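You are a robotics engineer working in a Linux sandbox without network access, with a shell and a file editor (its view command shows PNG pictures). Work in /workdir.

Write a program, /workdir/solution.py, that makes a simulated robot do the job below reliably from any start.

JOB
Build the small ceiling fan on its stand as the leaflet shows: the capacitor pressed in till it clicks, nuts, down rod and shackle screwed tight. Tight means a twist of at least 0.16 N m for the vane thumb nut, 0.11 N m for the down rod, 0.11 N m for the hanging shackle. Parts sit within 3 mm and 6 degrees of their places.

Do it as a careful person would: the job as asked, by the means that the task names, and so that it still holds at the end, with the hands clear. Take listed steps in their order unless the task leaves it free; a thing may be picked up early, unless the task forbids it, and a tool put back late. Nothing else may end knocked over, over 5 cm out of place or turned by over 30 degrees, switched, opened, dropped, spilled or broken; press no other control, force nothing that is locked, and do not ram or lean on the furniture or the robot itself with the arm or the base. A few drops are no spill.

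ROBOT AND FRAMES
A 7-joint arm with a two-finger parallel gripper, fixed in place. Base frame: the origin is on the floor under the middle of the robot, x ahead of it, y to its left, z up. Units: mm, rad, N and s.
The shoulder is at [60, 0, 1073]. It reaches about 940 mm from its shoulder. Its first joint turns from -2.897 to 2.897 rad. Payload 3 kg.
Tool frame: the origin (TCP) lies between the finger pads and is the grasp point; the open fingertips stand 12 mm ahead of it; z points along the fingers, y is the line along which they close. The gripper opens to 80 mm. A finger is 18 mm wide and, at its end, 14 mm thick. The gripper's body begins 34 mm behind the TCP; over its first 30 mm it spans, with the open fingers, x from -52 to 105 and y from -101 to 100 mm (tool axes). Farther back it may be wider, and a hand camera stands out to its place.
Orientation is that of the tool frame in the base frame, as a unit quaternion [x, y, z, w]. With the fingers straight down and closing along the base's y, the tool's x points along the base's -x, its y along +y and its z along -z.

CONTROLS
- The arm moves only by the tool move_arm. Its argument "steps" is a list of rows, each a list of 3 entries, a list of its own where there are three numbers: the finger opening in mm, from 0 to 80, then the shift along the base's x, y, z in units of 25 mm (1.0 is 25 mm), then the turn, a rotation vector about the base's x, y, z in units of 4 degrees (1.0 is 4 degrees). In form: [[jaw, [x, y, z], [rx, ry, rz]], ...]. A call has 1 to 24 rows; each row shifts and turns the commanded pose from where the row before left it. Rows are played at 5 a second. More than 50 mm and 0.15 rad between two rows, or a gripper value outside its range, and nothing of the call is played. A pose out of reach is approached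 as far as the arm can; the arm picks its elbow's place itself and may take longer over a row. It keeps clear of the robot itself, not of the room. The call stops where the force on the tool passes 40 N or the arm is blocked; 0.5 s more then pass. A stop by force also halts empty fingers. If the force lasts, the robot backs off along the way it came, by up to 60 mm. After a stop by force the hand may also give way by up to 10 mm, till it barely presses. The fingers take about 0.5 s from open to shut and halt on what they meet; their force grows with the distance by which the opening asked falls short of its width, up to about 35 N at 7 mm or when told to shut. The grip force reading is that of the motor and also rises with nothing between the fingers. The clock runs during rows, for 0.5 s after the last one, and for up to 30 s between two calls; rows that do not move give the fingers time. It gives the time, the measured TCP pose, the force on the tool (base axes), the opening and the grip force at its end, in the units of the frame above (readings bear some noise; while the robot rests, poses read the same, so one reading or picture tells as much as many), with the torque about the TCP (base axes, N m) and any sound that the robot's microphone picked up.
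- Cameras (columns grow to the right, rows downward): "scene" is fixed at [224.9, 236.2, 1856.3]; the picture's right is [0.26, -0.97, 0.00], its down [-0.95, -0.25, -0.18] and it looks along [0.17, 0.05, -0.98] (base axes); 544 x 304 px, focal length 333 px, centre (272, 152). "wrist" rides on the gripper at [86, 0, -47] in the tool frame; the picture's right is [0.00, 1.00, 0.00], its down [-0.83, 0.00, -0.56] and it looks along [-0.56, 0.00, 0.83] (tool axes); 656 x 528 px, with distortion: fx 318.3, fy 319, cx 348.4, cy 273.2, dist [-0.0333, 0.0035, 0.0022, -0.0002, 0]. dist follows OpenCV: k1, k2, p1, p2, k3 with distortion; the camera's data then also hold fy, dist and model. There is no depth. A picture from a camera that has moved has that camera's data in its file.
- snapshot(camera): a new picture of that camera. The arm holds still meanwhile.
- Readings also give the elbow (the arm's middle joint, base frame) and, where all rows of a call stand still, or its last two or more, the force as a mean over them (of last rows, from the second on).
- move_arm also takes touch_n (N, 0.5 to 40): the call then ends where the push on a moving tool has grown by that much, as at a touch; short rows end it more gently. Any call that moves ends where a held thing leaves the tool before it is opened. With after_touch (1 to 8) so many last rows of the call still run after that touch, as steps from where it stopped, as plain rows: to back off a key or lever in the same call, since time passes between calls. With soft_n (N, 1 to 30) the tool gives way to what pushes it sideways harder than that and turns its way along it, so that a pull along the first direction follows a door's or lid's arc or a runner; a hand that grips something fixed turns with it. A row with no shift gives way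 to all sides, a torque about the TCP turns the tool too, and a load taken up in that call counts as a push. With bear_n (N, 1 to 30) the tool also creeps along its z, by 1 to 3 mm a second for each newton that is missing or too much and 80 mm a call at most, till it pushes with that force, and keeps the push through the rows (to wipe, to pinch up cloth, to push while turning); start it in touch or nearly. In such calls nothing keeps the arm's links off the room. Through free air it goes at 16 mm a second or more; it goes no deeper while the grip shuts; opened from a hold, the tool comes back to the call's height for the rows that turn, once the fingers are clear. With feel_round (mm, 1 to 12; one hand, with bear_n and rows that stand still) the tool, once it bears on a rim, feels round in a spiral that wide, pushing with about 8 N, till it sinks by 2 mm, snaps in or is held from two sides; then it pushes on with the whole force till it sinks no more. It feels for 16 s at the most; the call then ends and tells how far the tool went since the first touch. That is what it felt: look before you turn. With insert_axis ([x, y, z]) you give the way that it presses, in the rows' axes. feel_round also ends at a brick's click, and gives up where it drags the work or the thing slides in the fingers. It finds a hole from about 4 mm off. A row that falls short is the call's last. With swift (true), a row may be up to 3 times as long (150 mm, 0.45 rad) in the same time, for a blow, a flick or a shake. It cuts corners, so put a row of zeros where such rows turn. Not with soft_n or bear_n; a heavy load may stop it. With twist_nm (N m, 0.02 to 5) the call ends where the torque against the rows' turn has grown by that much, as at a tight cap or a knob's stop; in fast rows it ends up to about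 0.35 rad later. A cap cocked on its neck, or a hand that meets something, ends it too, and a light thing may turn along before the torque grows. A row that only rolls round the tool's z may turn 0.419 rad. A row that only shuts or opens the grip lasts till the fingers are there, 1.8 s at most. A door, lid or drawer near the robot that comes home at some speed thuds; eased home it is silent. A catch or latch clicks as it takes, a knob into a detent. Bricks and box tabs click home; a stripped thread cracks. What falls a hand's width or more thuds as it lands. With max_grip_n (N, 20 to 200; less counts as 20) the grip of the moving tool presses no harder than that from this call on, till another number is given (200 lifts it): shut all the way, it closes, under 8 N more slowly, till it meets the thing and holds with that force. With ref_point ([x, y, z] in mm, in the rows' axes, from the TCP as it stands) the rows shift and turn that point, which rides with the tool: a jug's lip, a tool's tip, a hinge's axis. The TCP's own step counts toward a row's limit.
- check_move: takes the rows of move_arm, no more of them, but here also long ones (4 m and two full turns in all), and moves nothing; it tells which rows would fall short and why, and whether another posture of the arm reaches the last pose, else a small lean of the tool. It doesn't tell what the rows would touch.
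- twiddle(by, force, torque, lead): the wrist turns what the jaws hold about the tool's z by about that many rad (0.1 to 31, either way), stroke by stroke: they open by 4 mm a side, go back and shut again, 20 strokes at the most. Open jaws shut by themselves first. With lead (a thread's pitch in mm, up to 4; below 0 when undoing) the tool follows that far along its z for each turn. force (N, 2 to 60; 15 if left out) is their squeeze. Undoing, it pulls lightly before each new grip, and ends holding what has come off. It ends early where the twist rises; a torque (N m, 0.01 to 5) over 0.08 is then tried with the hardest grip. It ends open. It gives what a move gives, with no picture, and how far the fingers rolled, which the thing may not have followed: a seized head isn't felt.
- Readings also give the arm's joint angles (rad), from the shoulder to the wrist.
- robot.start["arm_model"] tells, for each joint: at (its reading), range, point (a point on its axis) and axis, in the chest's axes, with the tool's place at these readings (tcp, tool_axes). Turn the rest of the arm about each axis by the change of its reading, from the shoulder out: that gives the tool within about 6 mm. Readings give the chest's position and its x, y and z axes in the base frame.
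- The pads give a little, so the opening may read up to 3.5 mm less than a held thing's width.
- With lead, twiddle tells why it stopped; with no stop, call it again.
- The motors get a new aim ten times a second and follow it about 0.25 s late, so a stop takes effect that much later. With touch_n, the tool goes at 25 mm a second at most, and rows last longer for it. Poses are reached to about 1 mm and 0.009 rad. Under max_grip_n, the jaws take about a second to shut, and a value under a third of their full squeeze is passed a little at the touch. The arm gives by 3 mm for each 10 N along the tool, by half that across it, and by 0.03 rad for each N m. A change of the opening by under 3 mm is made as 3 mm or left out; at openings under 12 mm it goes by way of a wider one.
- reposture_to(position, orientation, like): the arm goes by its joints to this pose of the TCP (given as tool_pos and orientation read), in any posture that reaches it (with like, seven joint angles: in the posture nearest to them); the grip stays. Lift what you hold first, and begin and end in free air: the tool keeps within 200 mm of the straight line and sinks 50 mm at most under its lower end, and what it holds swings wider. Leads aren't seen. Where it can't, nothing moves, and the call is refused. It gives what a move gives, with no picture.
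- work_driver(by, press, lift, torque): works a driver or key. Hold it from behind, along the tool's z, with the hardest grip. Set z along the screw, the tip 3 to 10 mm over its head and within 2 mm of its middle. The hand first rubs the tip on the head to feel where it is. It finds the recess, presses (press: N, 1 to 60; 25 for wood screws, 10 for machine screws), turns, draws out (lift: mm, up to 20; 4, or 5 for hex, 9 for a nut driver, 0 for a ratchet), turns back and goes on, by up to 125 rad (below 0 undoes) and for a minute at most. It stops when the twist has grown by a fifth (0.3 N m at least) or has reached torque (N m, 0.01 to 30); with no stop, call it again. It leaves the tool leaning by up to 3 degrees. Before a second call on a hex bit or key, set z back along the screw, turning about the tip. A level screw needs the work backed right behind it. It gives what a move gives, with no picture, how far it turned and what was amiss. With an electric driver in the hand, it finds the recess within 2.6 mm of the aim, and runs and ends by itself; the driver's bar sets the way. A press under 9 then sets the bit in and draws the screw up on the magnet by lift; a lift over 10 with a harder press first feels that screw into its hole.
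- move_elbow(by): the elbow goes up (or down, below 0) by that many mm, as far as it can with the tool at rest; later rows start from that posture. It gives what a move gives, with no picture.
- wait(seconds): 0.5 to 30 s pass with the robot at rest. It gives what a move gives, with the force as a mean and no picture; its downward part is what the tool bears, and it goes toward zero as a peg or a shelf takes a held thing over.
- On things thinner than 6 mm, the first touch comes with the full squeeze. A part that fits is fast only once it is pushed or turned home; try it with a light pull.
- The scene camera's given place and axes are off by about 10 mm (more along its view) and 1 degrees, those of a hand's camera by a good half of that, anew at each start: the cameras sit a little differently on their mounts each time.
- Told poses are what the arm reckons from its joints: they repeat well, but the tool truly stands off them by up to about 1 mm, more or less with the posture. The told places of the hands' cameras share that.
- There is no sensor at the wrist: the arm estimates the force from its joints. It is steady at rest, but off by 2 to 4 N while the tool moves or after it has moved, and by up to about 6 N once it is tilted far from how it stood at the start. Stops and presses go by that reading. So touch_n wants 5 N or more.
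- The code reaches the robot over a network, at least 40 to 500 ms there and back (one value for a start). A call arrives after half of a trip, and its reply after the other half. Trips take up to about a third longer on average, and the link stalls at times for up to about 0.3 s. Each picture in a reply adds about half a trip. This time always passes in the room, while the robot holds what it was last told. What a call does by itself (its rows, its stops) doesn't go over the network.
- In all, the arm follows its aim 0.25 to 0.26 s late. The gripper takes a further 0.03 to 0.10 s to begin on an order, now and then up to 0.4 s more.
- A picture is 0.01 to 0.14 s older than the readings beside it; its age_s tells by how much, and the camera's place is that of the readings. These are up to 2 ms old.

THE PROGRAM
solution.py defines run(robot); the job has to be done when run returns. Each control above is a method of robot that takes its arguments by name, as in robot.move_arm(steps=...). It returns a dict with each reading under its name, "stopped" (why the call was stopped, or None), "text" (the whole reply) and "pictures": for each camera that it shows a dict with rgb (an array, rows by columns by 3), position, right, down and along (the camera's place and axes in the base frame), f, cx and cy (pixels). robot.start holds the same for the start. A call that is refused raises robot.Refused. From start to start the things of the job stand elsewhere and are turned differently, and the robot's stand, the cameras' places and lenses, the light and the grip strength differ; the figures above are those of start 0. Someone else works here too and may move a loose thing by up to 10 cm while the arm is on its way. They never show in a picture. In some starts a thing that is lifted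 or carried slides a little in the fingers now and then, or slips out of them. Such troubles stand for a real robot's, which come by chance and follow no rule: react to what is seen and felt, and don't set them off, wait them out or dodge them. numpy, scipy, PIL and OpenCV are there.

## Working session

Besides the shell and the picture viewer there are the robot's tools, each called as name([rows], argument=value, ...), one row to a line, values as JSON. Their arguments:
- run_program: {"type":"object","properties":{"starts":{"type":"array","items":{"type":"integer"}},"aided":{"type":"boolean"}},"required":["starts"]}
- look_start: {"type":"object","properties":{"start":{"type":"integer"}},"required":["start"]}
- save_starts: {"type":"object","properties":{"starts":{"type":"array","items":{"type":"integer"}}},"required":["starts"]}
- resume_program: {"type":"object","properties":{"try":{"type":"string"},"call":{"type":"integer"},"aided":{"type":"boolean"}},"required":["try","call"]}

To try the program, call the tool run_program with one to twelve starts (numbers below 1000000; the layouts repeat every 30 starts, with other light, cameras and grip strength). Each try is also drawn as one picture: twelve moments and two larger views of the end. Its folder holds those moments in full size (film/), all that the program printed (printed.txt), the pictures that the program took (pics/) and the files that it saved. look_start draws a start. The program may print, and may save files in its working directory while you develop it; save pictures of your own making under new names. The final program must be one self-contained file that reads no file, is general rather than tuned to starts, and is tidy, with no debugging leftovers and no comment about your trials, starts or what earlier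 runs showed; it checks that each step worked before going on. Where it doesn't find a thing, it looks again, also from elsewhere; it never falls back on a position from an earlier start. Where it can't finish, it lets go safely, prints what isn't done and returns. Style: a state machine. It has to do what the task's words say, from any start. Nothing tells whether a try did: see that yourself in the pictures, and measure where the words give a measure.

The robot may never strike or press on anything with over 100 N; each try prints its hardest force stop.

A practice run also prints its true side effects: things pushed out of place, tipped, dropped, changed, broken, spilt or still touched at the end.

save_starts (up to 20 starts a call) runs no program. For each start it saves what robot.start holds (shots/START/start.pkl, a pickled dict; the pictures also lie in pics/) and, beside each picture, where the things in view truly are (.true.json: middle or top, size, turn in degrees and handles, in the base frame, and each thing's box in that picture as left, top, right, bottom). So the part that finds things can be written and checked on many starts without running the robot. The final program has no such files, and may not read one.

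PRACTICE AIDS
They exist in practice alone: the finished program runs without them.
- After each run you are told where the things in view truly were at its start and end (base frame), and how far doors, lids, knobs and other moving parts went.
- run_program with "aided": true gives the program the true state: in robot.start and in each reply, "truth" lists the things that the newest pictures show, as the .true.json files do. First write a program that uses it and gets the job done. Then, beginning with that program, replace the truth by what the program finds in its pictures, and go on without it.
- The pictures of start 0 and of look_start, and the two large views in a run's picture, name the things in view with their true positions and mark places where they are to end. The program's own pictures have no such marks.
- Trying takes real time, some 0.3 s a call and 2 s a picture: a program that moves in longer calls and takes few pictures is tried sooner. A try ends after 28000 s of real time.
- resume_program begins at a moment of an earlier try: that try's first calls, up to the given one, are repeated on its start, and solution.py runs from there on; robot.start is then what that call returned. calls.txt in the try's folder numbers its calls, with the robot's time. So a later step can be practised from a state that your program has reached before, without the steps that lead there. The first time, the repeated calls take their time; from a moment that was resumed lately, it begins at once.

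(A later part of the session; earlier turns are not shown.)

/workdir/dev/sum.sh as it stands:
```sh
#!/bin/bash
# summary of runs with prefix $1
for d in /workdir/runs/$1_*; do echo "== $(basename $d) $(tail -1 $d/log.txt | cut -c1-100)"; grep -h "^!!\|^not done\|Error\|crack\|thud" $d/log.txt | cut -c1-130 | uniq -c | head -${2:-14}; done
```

run_program(starts=[16,18,21,23,24,28], aided=true)

```text
start 16: the program ran to its end; ended at 2222 s after 601 calls; force stops 1, the hardest at 40 N; side effects: none; picture: runs/021_start16/film.png
truly, at the start (base frame, mm): fan motor middle [598.0, 499.0, 785.0], turned -44.0 degrees; fan vane middle [251.0, 736.0, 766.0], turned 47.0 degrees; fan vane middle [313.0, 679.0, 766.0], turned 47.0 degrees; fan vane middle [376.0, 621.0, 766.0], turned 47.0 degrees; motor canopy middle [811.0, 316.0, 780.0], turned -178.0 degrees; rod sleeve middle [689.0, 198.0, 763.0], turned -46.0 degrees; ceiling canopy middle [733.0, 94.0, 772.0], turned -46.0 degrees; vane thumb nut middle [660.0, 147.0, 755.0], turned 10.0 degrees; vane thumb nut middle [640.0, 241.0, 755.0], turned -46.0 degrees; vane thumb nut middle [665.0, 270.0, 755.0], turned -136.0 degrees; capacitor middle [727.0, 273.0, 758.0], turned 85.0 degrees; down rod middle [855.0, 191.0, 832.0], turned -46.0 degrees; hanging shackle middle [760.0, 194.0, 761.0], turned -80.0 degrees
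truly, at the end (base frame, mm): fan motor middle [563.0, 483.0, 785.0], turned -47.0 degrees; fan vane middle [554.0, 656.0, 818.0], turned 104.0 degrees; fan vane middle [479.0, 403.0, 818.0], turned -137.0 degrees; fan vane middle [736.0, 463.0, 818.0], turned -17.0 degrees; motor canopy middle [589.0, 508.0, 846.0], turned -105.0 degrees; rod sleeve middle [589.0, 507.0, 895.0], turned -8.0 degrees; ceiling canopy middle [589.0, 508.0, 934.0], turned -96.0 degrees; vane thumb nut middle [572.0, 582.0, 825.0], turned 91.0 degrees; vane thumb nut middle [534.0, 456.0, 825.0], turned -48.0 degrees; vane thumb nut middle [662.0, 486.0, 825.0], turned -45.0 degrees; down rod middle [589.0, 508.0, 897.0], turned -13.0 degrees; hanging shackle middle [589.0, 508.0, 992.0], turned -167.0 degrees
END setbacks 3 calls 601 cpu 105 MB 343 done 12

start 18: the program ran to its end; ended at 1935 s after 544 calls; force stops 0; side effects: none; picture: runs/021_start18/film.png
truly, at the start (base frame, mm): fan motor middle [597.0, -22.0, 785.0], turned -92.0 degrees; fan vane middle [519.0, 385.0, 766.0], turned 0.0 degrees; fan vane middle [519.0, 300.0, 766.0], turned 0.0 degrees; fan vane middle [519.0, 215.0, 766.0], turned 0.0 degrees; motor canopy middle [598.0, -348.0, 782.0], turned -176.0 degrees; rod sleeve middle [489.0, -328.0, 763.0], turned -21.0 degrees; ceiling canopy middle [406.0, -427.0, 772.0], turned 41.0 degrees; vane thumb nut middle [410.0, -197.0, 752.0], turned -179.0 degrees; vane thumb nut middle [490.0, -280.0, 755.0], turned 72.0 degrees; vane thumb nut middle [577.0, -244.0, 755.0], turned -91.0 degrees; capacitor middle [419.0, -264.0, 758.0], turned 102.0 degrees; down rod middle [604.0, -420.0, 832.0], turned -90.0 degrees; hanging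 shackle middle [517.0, -468.0, 759.0], turned -86.0 degrees; parts board middle [519.0, -335.0, 750.0], turned -90.0 degrees
truly, at the end (base frame, mm): fan motor middle [596.0, -22.0, 785.0], turned -92.0 degrees; fan vane middle [713.0, 107.0, 818.0], turned 58.0 degrees; fan vane middle [480.0, -19.0, 818.0], turned 178.0 degrees; fan vane middle [704.0, -158.0, 818.0], turned -62.0 degrees; motor canopy middle [632.0, -23.0, 846.0], turned -148.0 degrees; rod sleeve middle [632.0, -24.0, 895.0], turned 68.0 degrees; ceiling canopy middle [632.0, -24.0, 934.0], turned 47.0 degrees; vane thumb nut middle [556.0, -20.0, 825.0], turned 104.0 degrees; vane thumb nut middle [673.0, 41.0, 825.0], turned 141.0 degrees; vane thumb nut middle [668.0, -90.0, 825.0], turned -145.0 degrees; down rod middle [632.0, -23.0, 897.0], turned -54.0 degrees; hanging shackle middle [632.0, -23.0, 992.0], turned 148.0 degrees
END setbacks 3 calls 544 cpu 92 MB 328 done 12

start 21: the program ran to its end; ended at 1234 s after 350 calls; force stops 0; side effects: none; picture: runs/021_start21/film.png
truly, at the start (base frame, mm): fan motor middle [589.0, 490.0, 785.0], turned -45.0 degrees; fan vane middle [230.0, 714.0, 766.0], turned 43.0 degrees; fan vane middle [289.0, 652.0, 766.0], turned 43.0 degrees; fan vane middle [347.0, 590.0, 766.0], turned 43.0 degrees; motor canopy middle [814.0, 277.0, 782.0], turned -41.0 degrees; rod sleeve middle [576.0, 227.0, 759.0], turned -68.0 degrees; ceiling canopy middle [755.0, 71.0, 772.0], turned 135.0 degrees; vane thumb nut middle [600.0, 157.0, 749.0], turned 50.0 degrees; vane thumb nut middle [853.0, 146.0, 755.0], turned 12.0 degrees; vane thumb nut middle [798.0, 377.0, 747.0], turned -34.0 degrees; capacitor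 middle [700.0, 226.0, 758.0], turned 130.0 degrees; down rod middle [865.0, 201.0, 832.0], turned -45.0 degrees; hanging shackle middle [747.0, 175.0, 761.0], turned -117.0 degrees; parts board middle [287.0, 650.0, 750.0], turned -47.0 degrees; shower cap pack middle [151.0, 767.0, 749.0], turned -51.0 degrees
truly, at the end (base frame, mm): fan motor middle [567.0, 484.0, 785.0], turned -46.0 degrees; fan vane middle [558.0, 658.0, 818.0], turned 103.0 degrees; fan vane middle [482.0, 403.0, 818.0], turned -136.0 degrees; fan vane middle [739.0, 466.0, 818.0], turned -16.0 degrees; motor canopy middle [600.0, 322.0, 774.0], turned 32.0 degrees; rod sleeve middle [576.0, 227.0, 759.0], turned -68.0 degrees; ceiling canopy middle [755.0, 71.0, 772.0], turned 135.0 degrees; vane thumb nut middle [666.0, 488.0, 825.0], turned -169.0 degrees; vane thumb nut middle [538.0, 457.0, 825.0], turned 29.0 degrees; vane thumb nut middle [575.0, 583.0, 825.0], turned -167.0 degrees; capacitor middle [698.0, 228.0, 758.0], turned 133.0 degrees; down rod middle [866.0, 201.0, 832.0], turned -45.0 degrees; hanging shackle middle [747.0, 175.0, 761.0], turned -118.0 degrees
END setbacks 30 calls 350 cpu 88 MB 335 done 6

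start 23: the program ran to its end; ended at 3410 s after 1607 calls; force stops 0; side effects: none; picture: runs/021_start23/film.png
truly, at the start (base frame, mm): fan motor middle [449.0, 484.0, 785.0], turned 138.0 degrees; fan vane middle [76.0, 696.0, 766.0], turned 47.0 degrees; fan vane middle [138.0, 638.0, 766.0], turned 47.0 degrees; fan vane middle [200.0, 579.0, 766.0], turned 47.0 degrees; motor canopy middle [676.0, 263.0, 782.0], turned -36.0 degrees; rod sleeve middle [496.0, 187.0, 763.0], turned 41.0 degrees; ceiling canopy middle [625.0, 116.0, 772.0], turned 43.0 degrees; vane thumb nut middle [450.0, 221.0, 755.0], turned 162.0 degrees; vane thumb nut middle [525.0, 255.0, 755.0], turned 50.0 degrees; vane thumb nut middle [664.0, 370.0, 747.0], turned -168.0 degrees; capacitor middle [682.0, 153.0, 758.0], turned -120.0 degrees; down rod middle [724.0, 201.0, 832.0], turned -45.0 degrees; hanging shackle middle [588.0, 198.0, 761.0], turned -180.0 degrees; parts board middle [604.0, 201.0, 750.0], turned -45.0 degrees
truly, at the end (base frame, mm): fan motor middle [448.0, 484.0, 785.0], turned 138.0 degrees; fan vane middle [274.0, 490.0, 818.0], turned 167.0 degrees; fan vane middle [526.0, 571.0, 818.0], turned 48.0 degrees; fan vane middle [471.0, 311.0, 818.0], turned -72.0 degrees; motor canopy middle [708.0, 1.0, 774.0], turned -46.0 degrees; rod sleeve middle [496.0, 187.0, 763.0], turned 41.0 degrees; ceiling canopy middle [625.0, 116.0, 772.0], turned 43.0 degrees; vane thumb nut middle [447.0, 384.0, 825.0], turned -165.0 degrees; vane thumb nut middle [634.0, 211.0, 755.0], turned -64.0 degrees; vane thumb nut middle [475.0, 513.0, 825.0], turned -146.0 degrees; capacitor middle [682.0, 152.0, 758.0], turned -121.0 degrees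; down rod middle [660.0, 259.0, 832.0], turned 164.0 degrees; hanging shackle middle [588.0, 198.0, 761.0], turned -180.0 degrees
END setbacks 4 calls 1607 cpu 472 MB 362 done 5

start 24: the program ran to its end; ended at 1764 s after 629 calls; force stops 0; side effects: none; picture: runs/021_start24/film.png
truly, at the start (base frame, mm): fan motor middle [552.0, 378.0, 785.0], turned -44.0 degrees; fan vane middle [235.0, 636.0, 766.0], turned 50.0 degrees; fan vane middle [300.0, 581.0, 766.0], turned 50.0 degrees; fan vane middle [365.0, 527.0, 766.0], turned 50.0 degrees; motor canopy middle [752.0, 154.0, 782.0], turned -45.0 degrees; rod sleeve middle [626.0, 84.0, 763.0], turned -110.0 degrees; ceiling canopy middle [749.0, -39.0, 772.0], turned 55.0 degrees; vane thumb nut middle [532.0, 106.0, 749.0], turned -172.0 degrees; vane thumb nut middle [718.0, 240.0, 755.0], turned -150.0 degrees; capacitor middle [586.0, 48.0, 758.0], turned 93.0 degrees; down rod middle [830.0, 95.0, 832.0], turned -45.0 degrees; hanging shackle middle [697.0, 48.0, 761.0], turned -85.0 degrees; parts board middle [298.0, 579.0, 750.0], turned -40.0 degrees; shower cap pack middle [116.0, 660.0, 749.0], turned -51.0 degrees; sewing kit middle [201.0, 745.0, 748.0], turned -40.0 degrees
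truly, at the end (base frame, mm): fan motor middle [547.0, 379.0, 785.0], turned -42.0 degrees; fan vane middle [526.0, 551.0, 818.0], turned 107.0 degrees; fan vane middle [468.0, 293.0, 818.0], turned -132.0 degrees; fan vane middle [720.0, 372.0, 818.0], turned -12.0 degrees; motor canopy middle [752.0, 154.0, 782.0], turned -45.0 degrees; rod sleeve middle [626.0, 84.0, 763.0], turned -110.0 degrees; ceiling canopy middle [749.0, -39.0, 772.0], turned 55.0 degrees; vane thumb nut middle [520.0, 349.0, 825.0], turned -91.0 degrees; vane thumb nut middle [895.0, 96.0, 749.0], turned 106.0 degrees; vane thumb nut middle [646.0, 389.0, 825.0], turned -179.0 degrees; capacitor middle [586.0, 47.0, 758.0], turned 96.0 degrees; down rod middle [830.0, 95.0, 832.0], turned -45.0 degrees; hanging shackle middle [697.0, 48.0, 761.0], turned -85.0 degrees
truly, parts that move: cream welcome box right inner wall turns from 90 (shut) to 0 (open) degrees: 0 at the start, 0 to 0 on the way, 0 at the end
END setbacks 26 calls 629 cpu 167 MB 336 done 5

start 28: the program ran to its end; ended at 2259 s after 743 calls; force stops 0; side effects: none; picture: runs/021_start28/film.png
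truly, at the start (base frame, mm): fan motor middle [615.0, 512.0, 785.0], turned -43.0 degrees; fan vane middle [276.0, 750.0, 766.0], turned 42.0 degrees; fan vane middle [333.0, 687.0, 766.0], turned 42.0 degrees; fan vane middle [390.0, 624.0, 766.0], turned 42.0 degrees; motor canopy middle [800.0, 261.0, 782.0], turned 56.0 degrees; rod sleeve middle [719.0, 189.0, 763.0], turned 156.0 degrees; ceiling canopy middle [754.0, 56.0, 772.0], turned 96.0 degrees; vane thumb nut middle [588.0, 169.0, 749.0], turned 126.0 degrees; vane thumb nut middle [676.0, 240.0, 755.0], turned 151.0 degrees; vane thumb nut middle [742.0, 336.0, 755.0], turned 34.0 degrees; capacitor middle [637.0, 180.0, 758.0], turned 113.0 degrees; down rod middle [866.0, 201.0, 832.0], turned -45.0 degrees; hanging shackle middle [838.0, 124.0, 761.0], turned -162.0 degrees; parts board middle [745.0, 201.0, 750.0], turned -45.0 degrees
truly, at the end (base frame, mm): fan motor middle [588.0, 488.0, 785.0], turned -44.0 degrees; fan vane middle [570.0, 660.0, 818.0], turned 107.0 degrees; fan vane middle [507.0, 405.0, 818.0], turned -135.0 degrees; fan vane middle [761.0, 477.0, 818.0], turned -14.0 degrees; motor canopy middle [613.0, 514.0, 846.0], turned 90.0 degrees; rod sleeve middle [613.0, 514.0, 895.0], turned 97.0 degrees; ceiling canopy middle [613.0, 514.0, 934.0], turned 150.0 degrees; vane thumb nut middle [593.0, 587.0, 825.0], turned -97.0 degrees; vane thumb nut middle [561.0, 459.0, 825.0], turned -167.0 degrees; vane thumb nut middle [687.0, 495.0, 825.0], turned 76.0 degrees; down rod middle [614.0, 514.0, 897.0], turned 20.0 degrees; hanging shackle middle [614.0, 514.0, 992.0], turned -179.0 degrees
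END setbacks 7 calls 743 cpu 123 MB 334 done 12
```

```bash
cd /workdir; dev/sum.sh 021
```

```text
== 021_start16 END setbacks 3 calls 601 cpu 105 MB 343 done 12
      1 !! check: a pose is out of reach
      1 !! the thumb nut is not home
      1 !! the down rod is not home
== 021_start18 END setbacks 3 calls 544 cpu 92 MB 328 done 12
      1 !! the thumb nut did not go on
      1 !! the down rod is not home
      1 !! the shackle did not go on
== 021_start21 END setbacks 30 calls 350 cpu 88 MB 335 done 6
      6 !! no capacitor can be taken
      1 not done: 1 x capacitor
      1 not done: 1 x down rod
      1 not done: 1 x motor canopy
      1 not done: 1 x sleeve
      1 not done: 1 x ceiling canopy
      1 not done: 1 x shackle
== 021_start23 END setbacks 4 calls 1607 cpu 472 MB 362 done 5
      2 !! fit: the part has slipped out of the fingers
      1     .340 move  p [686.2 230.2 947.1] F [-0.5  1.  -1.3] T-0.07 w 0.0 j3 0.35 heard: thud | stopped in row 15: the held thing left 
      1 !! fit: the part has slipped out of the fingers
      1 !! set_aside: the part has slipped out of the fingers
      1 not done: 1 x thumb nut
      1 not done: 1 x capacitor
      1 not done: 1 x down rod
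      1 not done: 1 x motor canopy
      1 not done: 1 x sleeve
      1 not done: 1 x ceiling canopy
      1 not done: 1 x shackle
== 021_start24 END setbacks 26 calls 629 cpu 167 MB 336 done 5
      2 !! no thumb nut can be taken
     11 !! take: the part has slipped out of the fingers
      1 !! no thumb nut can be taken
      1 not done: 1 x thumb nut
      1 not done: 1 x capacitor
      1 not done: 1 x down rod
      1 not done: 1 x motor canopy
      1 not done: 1 x sleeve
      1 not done: 1 x ceiling canopy
      1 not done: 1 x shackle
== 021_start28 END setbacks 7 calls 743 cpu 123 MB 334 done 12
      5 !! fit: a pose is out of reach
      1 !! the thumb nut is not home
      1 !! the shackle did not go on
```

```bash
cd /workdir; ls; wc -l src/*.py; ls runs | tail -20; cat dev/sum.sh; cat dev/wrap.py
```

```text
build.py
dev
explib.py
mont.py
pics
runs
shots
solution.py
src
start0
survey.py
survey.txt
view
   18 src/00_head.py
  104 src/10_geometry.py
  152 src/20_shapes.py
   64 src/30_catalogue.py
  108 src/35_kinds.py
  251 src/40_vision.py
  193 src/50_arm.py
   87 src/60_world.py
  216 src/70_scene.py
  252 src/80_planner.py
  205 src/85_eyes.py
  352 src/90_job.py
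 2002 total
015_start20
015_start21
015_start22
015_start23
015_start24
015_start25
015_start26
015_start29
016_start25
016_start27
017_start27
018_start27
019_start27
020_start27
021_start16
021_start18
021_start21
021_start23
021_start24
021_start28
#!/bin/bash
# summary of runs with prefix $1
for d in /workdir/runs/$1_*; do echo "== $(basename $d) $(tail -1 $d/log.txt | cut -c1-100)"; grep -h "^!!\|^not done\|Error\|crack\|thud" $d/log.txt | cut -c1-130 | uniq -c | head -${2:-14}; done
import pickle,sys,traceback,time,os,glob
class _P(pickle.Pickler):
    def persistent_id(s,o):
        if o is s.robot: return 'robot'
        if isinstance(o,Picture): return 'none'
        if isinstance(o,Hold): return [('hold',k.name,i) for k in LEAFLET_ORDER for i,h in enumerate(k.holds) if h is o][0]
        if isinstance(o,Kind): return ('kind',o.name)
        if isinstance(o,type) and globals().get(o.__name__) is o and o.__module__==Job.__module__: return ('g',o.__name__)
class _U(pickle.Unpickler):
    def persistent_load(s,p):
        K={k.name:k for k in LEAFLET_ORDER}
        if p=='robot': return s.robot
        if p=='none': return None
        return K[p[1]].holds[p[2]] if p[0]=='hold' else K[p[1]] if p[0]=='kind' else globals()[p[1]]
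class _R:
    def __init__(s,r): s.r=r; s.start=r.start; s.Refused=r.Refused; s.n=0; s.t=0; s.truth={}; s.pics=0; s.state=''; s.last=r.start
    def __getattr__(s,name):
        f=getattr(s.r,name)
        def g(**k):
            o=f(**k); s.n+=1; s.t=o.get('time',s.t); s.last=o
            if name=='snapshot':
                if o.get('truth') is not None: s.truth=o['truth']
                if k['camera']=='wrist':
                    d=dict(o['pictures']['wrist']); rgb=d.pop('rgb'); cv2.imwrite('p/%04d.png'%s.n,rgb[:,:,::-1])
                    a=s.job.arm; pickle.dump(dict(data=d,tool=pose(-a.camera_offset)@a.told_tool(o['pictures']['wrist']),mount=a.mount,width=a.width,state=s.state,truth=o.get('truth')),open('p/%04d.pkl'%s.n,'wb'))
            else:
                ex=[l for l in o['text'].split('\n') if not l.startswith(('chest','elbow','joint','time','tool_pos','orient','force','mean force','torque','width','gripper_force','stops so')) and l.strip()]
                opt={a:b for a,b in k.items() if a!='steps'}
                if name=='move_elbow': print('    .%d elbow'%s.n)
                elif ex or opt: print('    .%d %s'%(s.n,name[:4]),opt or '','p',np.round(o['tool_pos'],1),'F',np.round(o['force'],1),'T%.2f'%o['torque'][2],'w',o['width'],'j3 %.2f'%o['joint angles'][2],' | '.join(l.split('; the commanded')[0].replace('the force on the tool changed by as much as was asked','touch').replace('the twist at the wrist rose to the torque asked for','TIGHT') for l in ex)[:200])
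            return o
        return g
def _spy(name,show):
    f=globals()[name]
    def g(*a,**k):
        r=f(*a,**k); show(r,*a,**k); return r
    globals()[name]=g
def _deg(T): return np.degrees(turn_vector(T[:3,:3])).round(1)
def run(robot):
    sys.stdout=open("log.txt","w",buffering=1); np.set_printoptions(precision=2,suppress=True,linewidth=220)
    os.makedirs('p',exist_ok=True); os.makedirs('s',exist_ok=True)
    R=_R(robot); state=State.FIND_FAN
    if robot.start['time']>1:
        f=open('/workdir/dev/resume.txt').read().strip(); u=_U(open(f,'rb')); u.robot=R; job,name,R.n=u.load(); state=State[name.upper()]
        job.arm.read(robot.start); print('RESUMED',f,name)
    else:
        job=Job(R); pickle.dump({k:v for k,v in robot.start.items() if k!='pictures'},open('start.pkl','wb'))
    R.job=job
    _spy('seen_grip',lambda r,k,g,p: print('    grip: part moved in hand',(inverse(r[0])@g)[:3,3],_deg(inverse(r[0])@g),'score %.2f'%r[1]))
    def ref(r,shape,frame,pics,st=None,*a,**k):
        if (st is ABOUT_THERE or st is NEARLY_THERE) and R.state in('take','fit','check'): print('    seen',R.state,place(r[0],shape.middle)-place(frame,shape.middle),_deg(r[0]@inverse(frame)),'score %.2f'%r[1])
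    _spy('refine',ref)
    of=Lookout.on_fan
    def on_fan(s,part):
        f=of(s,part)
        if f is not None: e=inverse(s.scene.seat(part.kind,part.seat))@f; print('    on fan',e[:3,3],'tilt %.1f'%np.degrees(tilt(e)))
        return f
    Lookout.on_fan=on_fan
    def wrap_state(name):
        f=getattr(Job,name)
        def g(s):
            if R.state and name=='set_aside' and R.state=='leave': return f(s)
            R.state=name; m=s.move
            p=_P(open('s/%04d_%s.pkl'%(R.n,name),'wb')); p.robot=R; p.dump((s,name,R.n)); del p
            d=''
            if m is not None and name in('inspect','take','fit','set_aside','tighten','check'):
                d='%s %s t%.0f'%(m.part.kind.name,m.part.middle.round(),np.degrees(tilt(m.part.frame)))
                if name=='take': d+=' H%d lean %.0f/%.0f cost %.1f seat %s let %.0f'%(m.part.kind.holds.index(m.hold),*[np.degrees(length(yaw_and_lean(T)[1])) for T in (m.tool,m.goal@m.grip)],m.cost,m.seat,m.part.lettering)
            if name!='choose': print('%d t=%.0f cpu=%.0f %s %s'%(R.n,R.t,time.process_time(),name.upper(),d))
            return f(s)
        setattr(Job,name,g)
    for st in State:
        if st is not State.END: wrap_state(st.name.lower())
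    sb=Job.set_back
    Job.set_back=lambda s,w: sb(s,'!! '+w)
    if os.path.exists('/workdir/dev/hook.py'): exec(open('/workdir/dev/hook.py').read(),globals()|locals())
    try: job.run(state)
    except Exception: traceback.print_exc(file=sys.stdout)
    import resource
    msg='END setbacks %d calls %d cpu %.0f MB %.0f done %d'%(job.setbacks,R.n,time.process_time(),resource.getrusage(0).ru_maxrss/1e3,sum(p.done for p in job.scene.parts))
    print(msg); print(msg,file=sys.__stdout__)
```

```bash
cd /workdir; cat src/00_head.py src/10_geometry.py src/20_shapes.py src/30_catalogue.py src/35_kinds.py
```

```text
"""Build the small ceiling fan on its stand, in the order of the leaflet.

Every thing is known by its shape. It is found by laying that shape over the edges in the
wrist camera's pictures, and measured again before it is gripped and while it is held.
Grips and paths are chosen against a height map of all that has been seen. A state machine
(class Job) takes each part through fetching, fitting, tightening and checking.

Lengths are in mm and angles in rad; a pose is a 4 x 4 matrix in the base frame.
"""
import dataclasses
import enum
import functools
import itertools

import cv2
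import numpy as np
from scipy.spatial.transform import Rotation

# ---------------------------------------------------------------------------- geometry

X, Y, Z = np.eye(3)
DEG = np.pi / 180
inverse = np.linalg.inv


def length(v):
    return np.linalg.norm(v, axis=-1)


def unit(v):
    v = np.asarray(v, float)
    return v / np.maximum(length(v), 1e-9)[..., None]


def turn(vector):
    """The rotation matrix of a rotation vector (or of each of many)."""
    vector = np.asarray(vector, float)
    return Rotation.from_rotvec(vector.reshape(-1, 3)).as_matrix().reshape(vector.shape + (3,))


def turn_vector(axes):
    return Rotation.from_matrix(axes).as_rotvec()


def about(axis, angle):
    return turn(np.multiply.outer(angle, axis))


def heading(angle):
    return np.stack([np.cos(angle), np.sin(angle), np.zeros_like(angle)], -1)


def bearing(v):
    return np.arctan2(v[..., 1], v[..., 0])


def wrap(angle, middle=0.0):
    return (angle - middle + np.pi) % (2 * np.pi) - np.pi + middle


def circle(count):
    return np.arange(count) * 2 * np.pi / count


def sphere(count):
    """Evenly spread unit vectors, from straight up to straight down."""
    z = np.linspace(1, -1, count)
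    return heading(np.arange(count) * 2.39996) * np.sqrt(1 - z * z)[:, None] + np.outer(z, Z)


def swing(start, end):
    """The rotation vector that takes one direction to another by the shortest way."""
    axis = np.cross(start, end)
    angle = np.arctan2(length(axis), np.sum(start * end, -1))
    return unit(axis + 1e-7 * X) * angle[..., None]


def stood(direction):
    """Axes with z along the direction and a level y."""
    return about(Z, bearing(direction)) @ about(Y, np.arccos(np.clip(direction[..., 2], -1, 1)))


def pose(position=(0, 0, 0), axes=np.eye(3)):
    position, axes = np.asarray(position, float), np.asarray(axes, float)
    out = np.zeros(np.broadcast_shapes(position.shape[:-1], axes.shape[:-2]) + (4, 4))
    out[..., :3, :3], out[..., :3, 3], out[..., 3, 3] = axes, position, 1
    return out


def turns(count):
    return pose(axes=about(Z, circle(count)))


def place(frame, points):
    """Points of a frame (or of each of many) in the axes that the frame is given in."""
    moved = points @ np.swapaxes(frame[..., :3, :3], -1, -2)
    return moved + (frame[..., :3, 3] if frame.ndim == 2 else frame[..., None, :3, 3])


def raised(frame, by):
    return pose(np.multiply.outer(by, Z)) @ frame


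def tilt(frame):
    return np.arccos(np.clip(frame[..., 2, 2], -1, 1))


def levelled(frame):
    return pose(frame[:3, 3], turn(swing(frame[:3, 2], Z)) @ frame[:3, :3])


def grid(*ranges):
    return np.stack(np.meshgrid(*ranges, indexing="ij"), -1).reshape(-1, len(ranges))


def steps_along(start, end, spacing):
    """The middles of equal pieces of a line, and the length of a piece."""
    span = length(end - start)
    count = max(1, int(np.ceil(span / spacing)))
    return start + np.outer((np.arange(count) + 0.5) / count, end - start), span / count


# ------------------------------------------------------------------------------ shapes

class Solid:
    """A body made from a flat outline. Its edges are points, each with a short piece of line."""

    CELL = 0.2

    def __init__(self, outline, filled, low, high, frame):
        self.outline, self.frame = np.array(outline, float), pose() if frame is None else frame
        self.middle = (np.array(low) + high) / 2
        self.radius = length(np.subtract(high, low)) / 2
        self.corner = filled.min(0) - 1
        mask = np.zeros(((filled.max(0) + 1 - self.corner) / self.CELL).astype(int)[::-1], np.uint8)
        cv2.fillPoly(mask, [np.round((filled - self.corner) / self.CELL).astype(np.int32)], 1)
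        self.mask = cv2.erode(mask, np.ones((5, 5), np.uint8)).astype(bool)

    def within_outline(self, u, v):
        column = ((u - self.corner[0]) / self.CELL + 0.5).astype(int).clip(0, self.mask.shape[1] - 1)
        row = ((v - self.corner[1]) / self.CELL + 0.5).astype(int).clip(0, self.mask.shape[0] - 1)
        return self.mask[row, column]

    def sides(self):
        return zip(self.outline, np.roll(self.outline, -1, 0))

    def hides(self, points, eye):
        """Which of the points lie behind this body, seen from the eye."""
        rays = unit(eye - points)
        nearest = np.sum((self.middle - points) * rays, 1)
        half = np.sqrt(np.maximum(self.radius ** 2 - length(self.middle - points) ** 2 + nearest ** 2, 0))
        enter, leave = np.maximum(nearest - half, 0.3), np.minimum(nearest + half, length(eye - points))
        hidden = leave > enter
        if hidden.any():
            depth = enter[hidden, None] + np.outer((leave - enter)[hidden], np.linspace(0, 1, 48) ** 1.5)
            hidden[hidden] = self.contains(points[hidden, None] + depth[..., None] * rays[hidden, None]).any(1)
        return hidden


class Lathe(Solid):
    """An outline of (radius, height) pairs, listed up the outside and spun about z."""

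    def __init__(self, outline, frame=None, creases=True):
        filled, self.creases = np.array(outline, float), creases
        (_, bottom), (radius, top) = filled.min(0), filled.max(0)
        filled[filled[:, 0] == 0, 0] = -2
        super().__init__(outline, filled, (-radius, 0, bottom), (radius, 0, top), frame)

    def contains(self, points):
        return self.within_outline(np.hypot(points[..., 0], points[..., 1]), points[..., 2])

    def edges(self, eye, spacing):
        for start, end in self.sides():
            if start[0] > 0 and self.creases:
                angles = circle(max(10, int(2 * np.pi * start[0] / spacing)))
                yield (start[0] * heading(angles) + start[1] * Z,
                       heading(angles + np.pi / 2) * start[0] * angles[1])
            widen, rise = end - start
            if rise > 0 and start[0] > 0:
                grazing = (start[0] + widen * (eye[2] - start[1]) / rise) / max(length(eye[:2]), 1e-6)
                for side in (-1, 1) if abs(grazing) < 1 else ():
                    out = heading(bearing(eye) + side * np.arccos(grazing))
                    yield line_edge(start[0] * out + start[1] * Z, end[0] * out + end[1] * Z, spacing)

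    def surface(self, spacing):
        for start, end in self.sides():
            if start[0] > 0 or end[0] > 0:
                for radius, height in [start, *steps_along(start, end, spacing)[0]]:
                    yield radius * heading(circle(int(2 * np.pi * radius / spacing) + 1)) + height * Z


class Prism(Solid):
    """An outline in x and y, drawn out along z."""

    def __init__(self, outline, bottom, top, frame=None):
        filled = np.array(outline, float)
        super().__init__(outline, filled, (*filled.min(0), bottom), (*filled.max(0), top), frame)
        self.levels = (bottom, top)

    def contains(self, points):
        return (self.within_outline(points[..., 0], points[..., 1])
                & (points[..., 2] > self.levels[0] + 0.25) & (points[..., 2] < self.levels[1] - 0.25))

    def edges(self, eye, spacing):
        for start, end in self.sides():
            for level in self.levels:
                yield line_edge(np.r_[start, level], np.r_[end, level], spacing)
            if len(self.outline) == 4:
                yield line_edge(np.r_[start, self.levels[0]], np.r_[start, self.levels[1]], spacing)

    def surface(self, spacing):
        rim = np.vstack([[start, *steps_along(start, end, spacing)[0]] for start, end in self.sides()])
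        face = grid(*(np.arange(low, high, spacing) for low, high in zip(rim.min(0), rim.max(0))))
        face = face[self.within_outline(*face.T)]
        for level in np.linspace(*self.levels, int(np.ptp(self.levels) / spacing) + 2):
            yield np.c_[rim, np.full(len(rim), level)]
        for level in self.levels:
            yield np.c_[face, np.full(len(face), level)]


def line_edge(start, end, spacing):
    points, piece = steps_along(start, end, spacing)
    return points, np.tile(unit(end - start) * piece, (len(points), 1))


def block(x, y, z, frame=None):
    return Prism([(x[0], y[0]), (x[1], y[0]), (x[1], y[1]), (x[0], y[1])], *z, frame)


def peg(radius, bottom, top, frame=None):
    return Lathe([(0, bottom), (radius, bottom), (radius, top), (0, top)], frame)


class Shape:
    """A rigid thing as a union of solids. `spacing` is the distance between its edge points."""

    def __init__(self, solids, spacing=2.0):
        self.solids, self.spacing = solids, spacing

    def hides(self, points, eye):
        hidden = np.zeros(len(points), bool)
        for solid in self.solids:
            back = inverse(solid.frame)
            hidden[~hidden] = solid.hides(place(back, points[~hidden]), place(back, eye))
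        return hidden

    def contains(self, points):
        return np.any([solid.contains(place(inverse(solid.frame), points)) for solid in self.solids], 0)

    def edges(self, eye):
        """The edges and outlines that show from the eye: points and their pieces of line."""
        points, pieces = [], []
        for solid in self.solids:
            for at, along in solid.edges(place(inverse(solid.frame), eye), self.spacing):
                points.append(place(solid.frame, at))
                pieces.append(along @ solid.frame[:3, :3].T)
        points, pieces = np.vstack(points), np.vstack(pieces)
        seen = ~self.hides(points, eye)
        return points[seen], pieces[seen]

    @functools.cache
    def surface(self, spacing):
        return np.vstack([place(solid.frame, np.vstack(list(solid.surface(spacing)))) for solid in self.solids])

    def middle(self):
        points = self.surface(4.0)
        return (points.min(0) + points.max(0)) / 2

    def radius(self):
        return length(self.surface(4.0) - self.middle).max()


# ------------------------------------------------------------------ the things' shapes
# The z of a part points up when the part is fitted. The motor's origin is the middle of its
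# top, with x toward the capacitor's socket; a vane's origin is the same point.

TABLE = 740.0
BOARD_TOP = TABLE + 8
VANE_RESTS = TABLE + 19.5
MOTOR_TOP = TABLE + 72
ARMS = pose(axes=about(Z, np.array([180, 60, -60]) * DEG))
PIN_AT, STUD_AT, SOCKET_AT = 55.0, 76.0, 25.0


def rounded(x, y, radius, start, end):
    return [(x + radius * np.cos(a), y + radius * np.sin(a)) for a in np.linspace(start, end, 4) * DEG]


MOTOR_BODY = Lathe([(0, -52), (68, -52), (88, -38), (93, -24.2), (93, -19.3), (93, -3), (90, 0), (0, 0)])
MOTOR = Shape(
    [MOTOR_BODY, peg(5.8, 0, 15.5), Lathe([(10.3, 0), (12.7, 0), (12.7, 7.4), (10.3, 7.4)], pose(SOCKET_AT * X))]
    + [solid for arm in ARMS for solid in (
        peg(2.45, 0, 10, arm @ pose(PIN_AT * X)), peg(2.95, 0, 17.5, arm @ pose(STUD_AT * X)),
        block((161, 175), (-13.8, 13.8), (-60, -0.8), arm), block((50, 180), (-20, 20), (-72, -60), arm))],
    spacing=5.0)
MOTOR_TOP_FACE = Shape([peg(90, -1, 0)])
BOARD = Shape([block((-125, 125), (-125, 125), (-8, 0))], spacing=8.0)
BOARD_PEG = Shape([peg(7, 0, 12)])
LEAFLET = Shape([block((5, 302), (-210, 210), (-1, 0), pose(axes=about(Y, -60.5 * DEG)))], spacing=8.0)
VANE = Shape([
    block((46.2, 200), (-11, 11), (0, 6)),
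    Lathe([(2.95, 5.9), (3.0, 5.9), (3.0, 6), (2.95, 6)], pose(PIN_AT * X)),
    Lathe([(3.55, 5.9), (3.6, 5.9), (3.6, 6), (3.55, 6)], pose(STUD_AT * X)),
    Prism(rounded(117.7, -16.5, 7.7, 180, 270) + rounded(240, -8, 20, 270, 360)
          + rounded(240, 8, 20, 0, 90) + rounded(117.7, 16.5, 7.7, 90, 180),
          -2.5, 0, pose(8.5 * Z, about(X, 7.2 * DEG)))], spacing=4.0)
NUT = Shape([Lathe([(2.9, 0), (7, 0), (7, 4), (12.3, 4), (12.3, 14), (2.9, 14)])])
CAPACITOR = Shape([Lathe([(0, 0), (8.6, 0), (9.85, 1.2), (9.85, 36), (0, 36)])])
ROD = Shape([Lathe([(0, 0), (8.8, 0), (8.8, 150), (5.2, 154), (5.2, 169), (0, 169)])], spacing=3.0)
MOTOR_CANOPY = Shape([Lathe([(40, 0), (43.7, 0), (43.7, 40), (16, 54), (16, 68), (9.35, 68), (9.35, 52), (40, 37)])],
                     spacing=4.0)
SLEEVE = Shape([Lathe([(9.7, 0), (14, 0), (14, 30), (9.7, 30)])])
CEILING_CANOPY = Shape([Lathe([(9.8, 0), (15, 0), (15, 10), (38.7, 27), (38.7, 48), (34.6, 48), (34.6, 29),
                               (9.8, 12)])], spacing=4.0)
SHACKLE = Shape([
    Lathe([(5.9, 0), (11.9, 0), (11.9, 16), (5.9, 16)]), block((-12.5, 12.5), (-14.8, 14.8), (16, 19.5)),
    block((-12.5, 12.5), (-14.8, -12.3), (19.5, 50)), block((-12.5, 12.5), (12.3, 14.8), (19.5, 50)),
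    Lathe([(0, -12), (10.9, -12), (10.9, -7.9), (7.6, -2.9), (7.6, 2.9), (10.9, 7.9), (10.9, 12), (0, 12)],
          pose(36 * Z, about(X, np.pi / 2)), creases=False)], spacing=2.5)

# The hand, in the tool frame.
CAMERA_MOUNT = pose((86, 0, -47), turn(turn_vector(np.array([[0, -0.8271, -0.5621], [1, 0, 0], [0, -0.5621, 0.8271]]))))
HAND = Shape([
    block((-23, 23), (-101, 101), (-50, -34)), block((-32, 32), (-101, 101), (-100, -48)),
    block((-52, -31), (-35, 35), (-85, -41)), block((30, 76), (-20, 20), (-100, -62)),
    block((74, 108), (-22, 22), (-85, -46)), block((-88, 40), (-30, 30), (-145, -105)), peg(46, -190, -100)])


@functools.cache
def fingers(opening, grown=0.0):
    outline = np.array([(-grown, 12 + grown), (-grown, -6), (14 - grown, -34), (38 + grown, -34),
                        (14.5 + grown, -5), (14.5 + grown, 12 + grown)]) + (opening / 2, 0)
    across = np.array([[0, 0, 1], [1, 0, 0], [0, 1, 0]])
    return Shape([Prism(outline, -9 - grown, 9 + grown, pose(axes=about(Z, side) @ across)) for side in (0, np.pi)])


# ------------------------------------------------------------------- the kinds of parts

@dataclasses.dataclass(frozen=True, eq=False)
class Hold:
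    """A place where the pads take a part, in the part's frame.

    They close along y, turned about z by one of the `spins`. The fingers point down the part's z,
    or lean from that by an angle within `leans`. A hold on a `wall` has one finger inside the part.
    An `endwise` hold closes along z; it only serves to move a lying part.
    """

    centre: tuple
    width: float
    spins: tuple = (0,)
    leans: tuple = (-140, 140)
    wall: bool = False
    endwise: bool = False

    @property
    def opening(self):
        return self.width + 9


@dataclasses.dataclass(frozen=True, eq=False)
class Kind:
    """A kind of part: how it looks and may lie, where it is held, and how it is fitted.

    The colour at its `core` points lies within `tints`. It is the same after a turn about z by a
    `symmetry`th of a circle. `seats` are its places in the motor's frame. It meets the top of its
    `carrier` at `entry` over its seat and goes freely down to `rest`. It is held `peek` to one side
    to let the camera see the carrier. `thread` is the pitch, the torque to tighten it with and the
    TCP's height on it for turning.
    """

    name: str
    shape: Shape
    core: np.ndarray
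    tints: tuple
    attitudes: np.ndarray
    holds: tuple
    seats: np.ndarray
    carrier: Shape
    entry: float
    rest: float = 0.0
    thread: tuple = None
    peek: float = 0.0
    snaps: bool = False
    slides: bool = False
    reversible: bool = False
    symmetry: int = 24
    least_score: float = 0.55

    @property
    def round(self):
        return self.symmetry > 2


def ring(radius, *heights):
    return np.vstack([radius * heading(circle(10)) + height * Z for height in heights])


def by_its_ends(height, leans=(0, 0)):
    return Hold((0, 0, height / 2), height, leans=leans, endwise=True)


def on_axis(height):
    return pose([height * Z])


WOOD = ((0.05, 0.12, -9), (2, 9, 9))
RED_BROWN = ((0.2, 0.1, -9), (2, 9, 9))
BROWN = ((0.4, 0.6, -9), (2, 9, 9))
YELLOW = ((-0.1, 1.3, -9), (0.5, 9, 9))
BLACK = ((-9, -9, -9), (9, 9, -2.1))
WHITE = ((-0.09, -0.15, -0.9), (0.09, 0.15, 9))
GREY = ((-0.12, -0.15, -1.8), (0.15, 0.45, 9))
STEEL = ((-0.35, -0.3, -9), (0.3, 0.8, 9))

FLAT = about(Z, circle(120))
ANY_WAY = stood(np.vstack([sphere(170), heading(circle(24))]))
UP_OR_FLAT = stood(np.vstack([Z, heading(circle(120))]))
ANY_WAY_AND_SPIN = (ANY_WAY[:, None] @ about(Z, circle(6) / 2)).reshape(-1, 3, 3)

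VANES = Kind("vane", VANE, grid(np.arange(150.0, 240, 15), [-12.0, 12.0], [8.5]), RED_BROWN, FLAT,
             (Hold((100, 0, 7), 22, (0, 180), (-44, 44)), Hold((66, 0, 8), 22, (0, 180), (-44, 44))),
             ARMS, MOTOR, entry=17.5, peek=22, symmetry=1, least_score=0.6)
NUTS = Kind("thumb nut", NUT, ring(8, 9, 13), STEEL, ANY_WAY, (Hold((0, 0, 9), 24.6), by_its_ends(14)),
            ARMS @ pose((STUD_AT, 0, 6)), MOTOR, entry=11.5, rest=6, thread=(1.0, 0.28, 19), least_score=0.58)
CAPACITORS = Kind("capacitor", CAPACITOR, ring(4, 10, 26), YELLOW, ANY_WAY, (Hold((0, 0, 27), 19.7), by_its_ends(36)),
                  pose([SOCKET_AT * X]), MOTOR, entry=7.4, rest=7, snaps=True)
RODS = Kind("down rod", ROD, ring(3, 30, 75, 120), GREY, UP_OR_FLAT, (Hold((0, 0, 141), 17.6),),
            on_axis(0), MOTOR, entry=15.5, rest=10, thread=(1.5, 0.22, 147), least_score=0.5)
MOTOR_CANOPIES = Kind("motor canopy", MOTOR_CANOPY, ring(28, 25, 42), WHITE, ANY_WAY,
                      (Hold((0, 0, 63), 32), Hold((0, 41.8, 4), 3.7, (0, 180), (140, 220), wall=True)),
                      on_axis(0), ROD, entry=117, slides=True)
SLEEVES = Kind("sleeve", SLEEVE, ring(11, 10, 22), YELLOW, ANY_WAY, (Hold((0, 0, 24), 28), by_its_ends(30)),
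               on_axis(68), ROD, entry=101, slides=True, reversible=True)
CEILING_CANOPIES = Kind("ceiling canopy", CEILING_CANOPY, ring(25, 25, 38), BROWN, ANY_WAY,
                        (Hold((0, 36.6, 43), 4.1, (0, 180), (-40, 40), wall=True),
                         Hold((0, 0, 4), 30, leans=(120, 240))),
                        on_axis(98), ROD, entry=71, slides=True)
SHACKLES = Kind("shackle", SHACKLE, grid([-9.0, 9], [-6.0, 0, 6], [30.0, 36, 42]), BLACK, ANY_WAY_AND_SPIN,
                (Hold((0, 0, 37), 29.6), Hold((0, 0, 21), 25, spins=(90,)), by_its_ends(50, (0, 176))),
                on_axis(155), ROD, entry=14, rest=8, thread=(1.5, 0.25, 44), symmetry=2, least_score=0.5)
LEAFLET_ORDER = (VANES, NUTS, CAPACITORS, RODS, MOTOR_CANOPIES, SLEEVES, CEILING_CANOPIES, SHACKLES)
EASIEST_SEEN_FIRST = (VANES, MOTOR_CANOPIES, CEILING_CANOPIES, RODS, SLEEVES, CAPACITORS, SHACKLES, NUTS)
```

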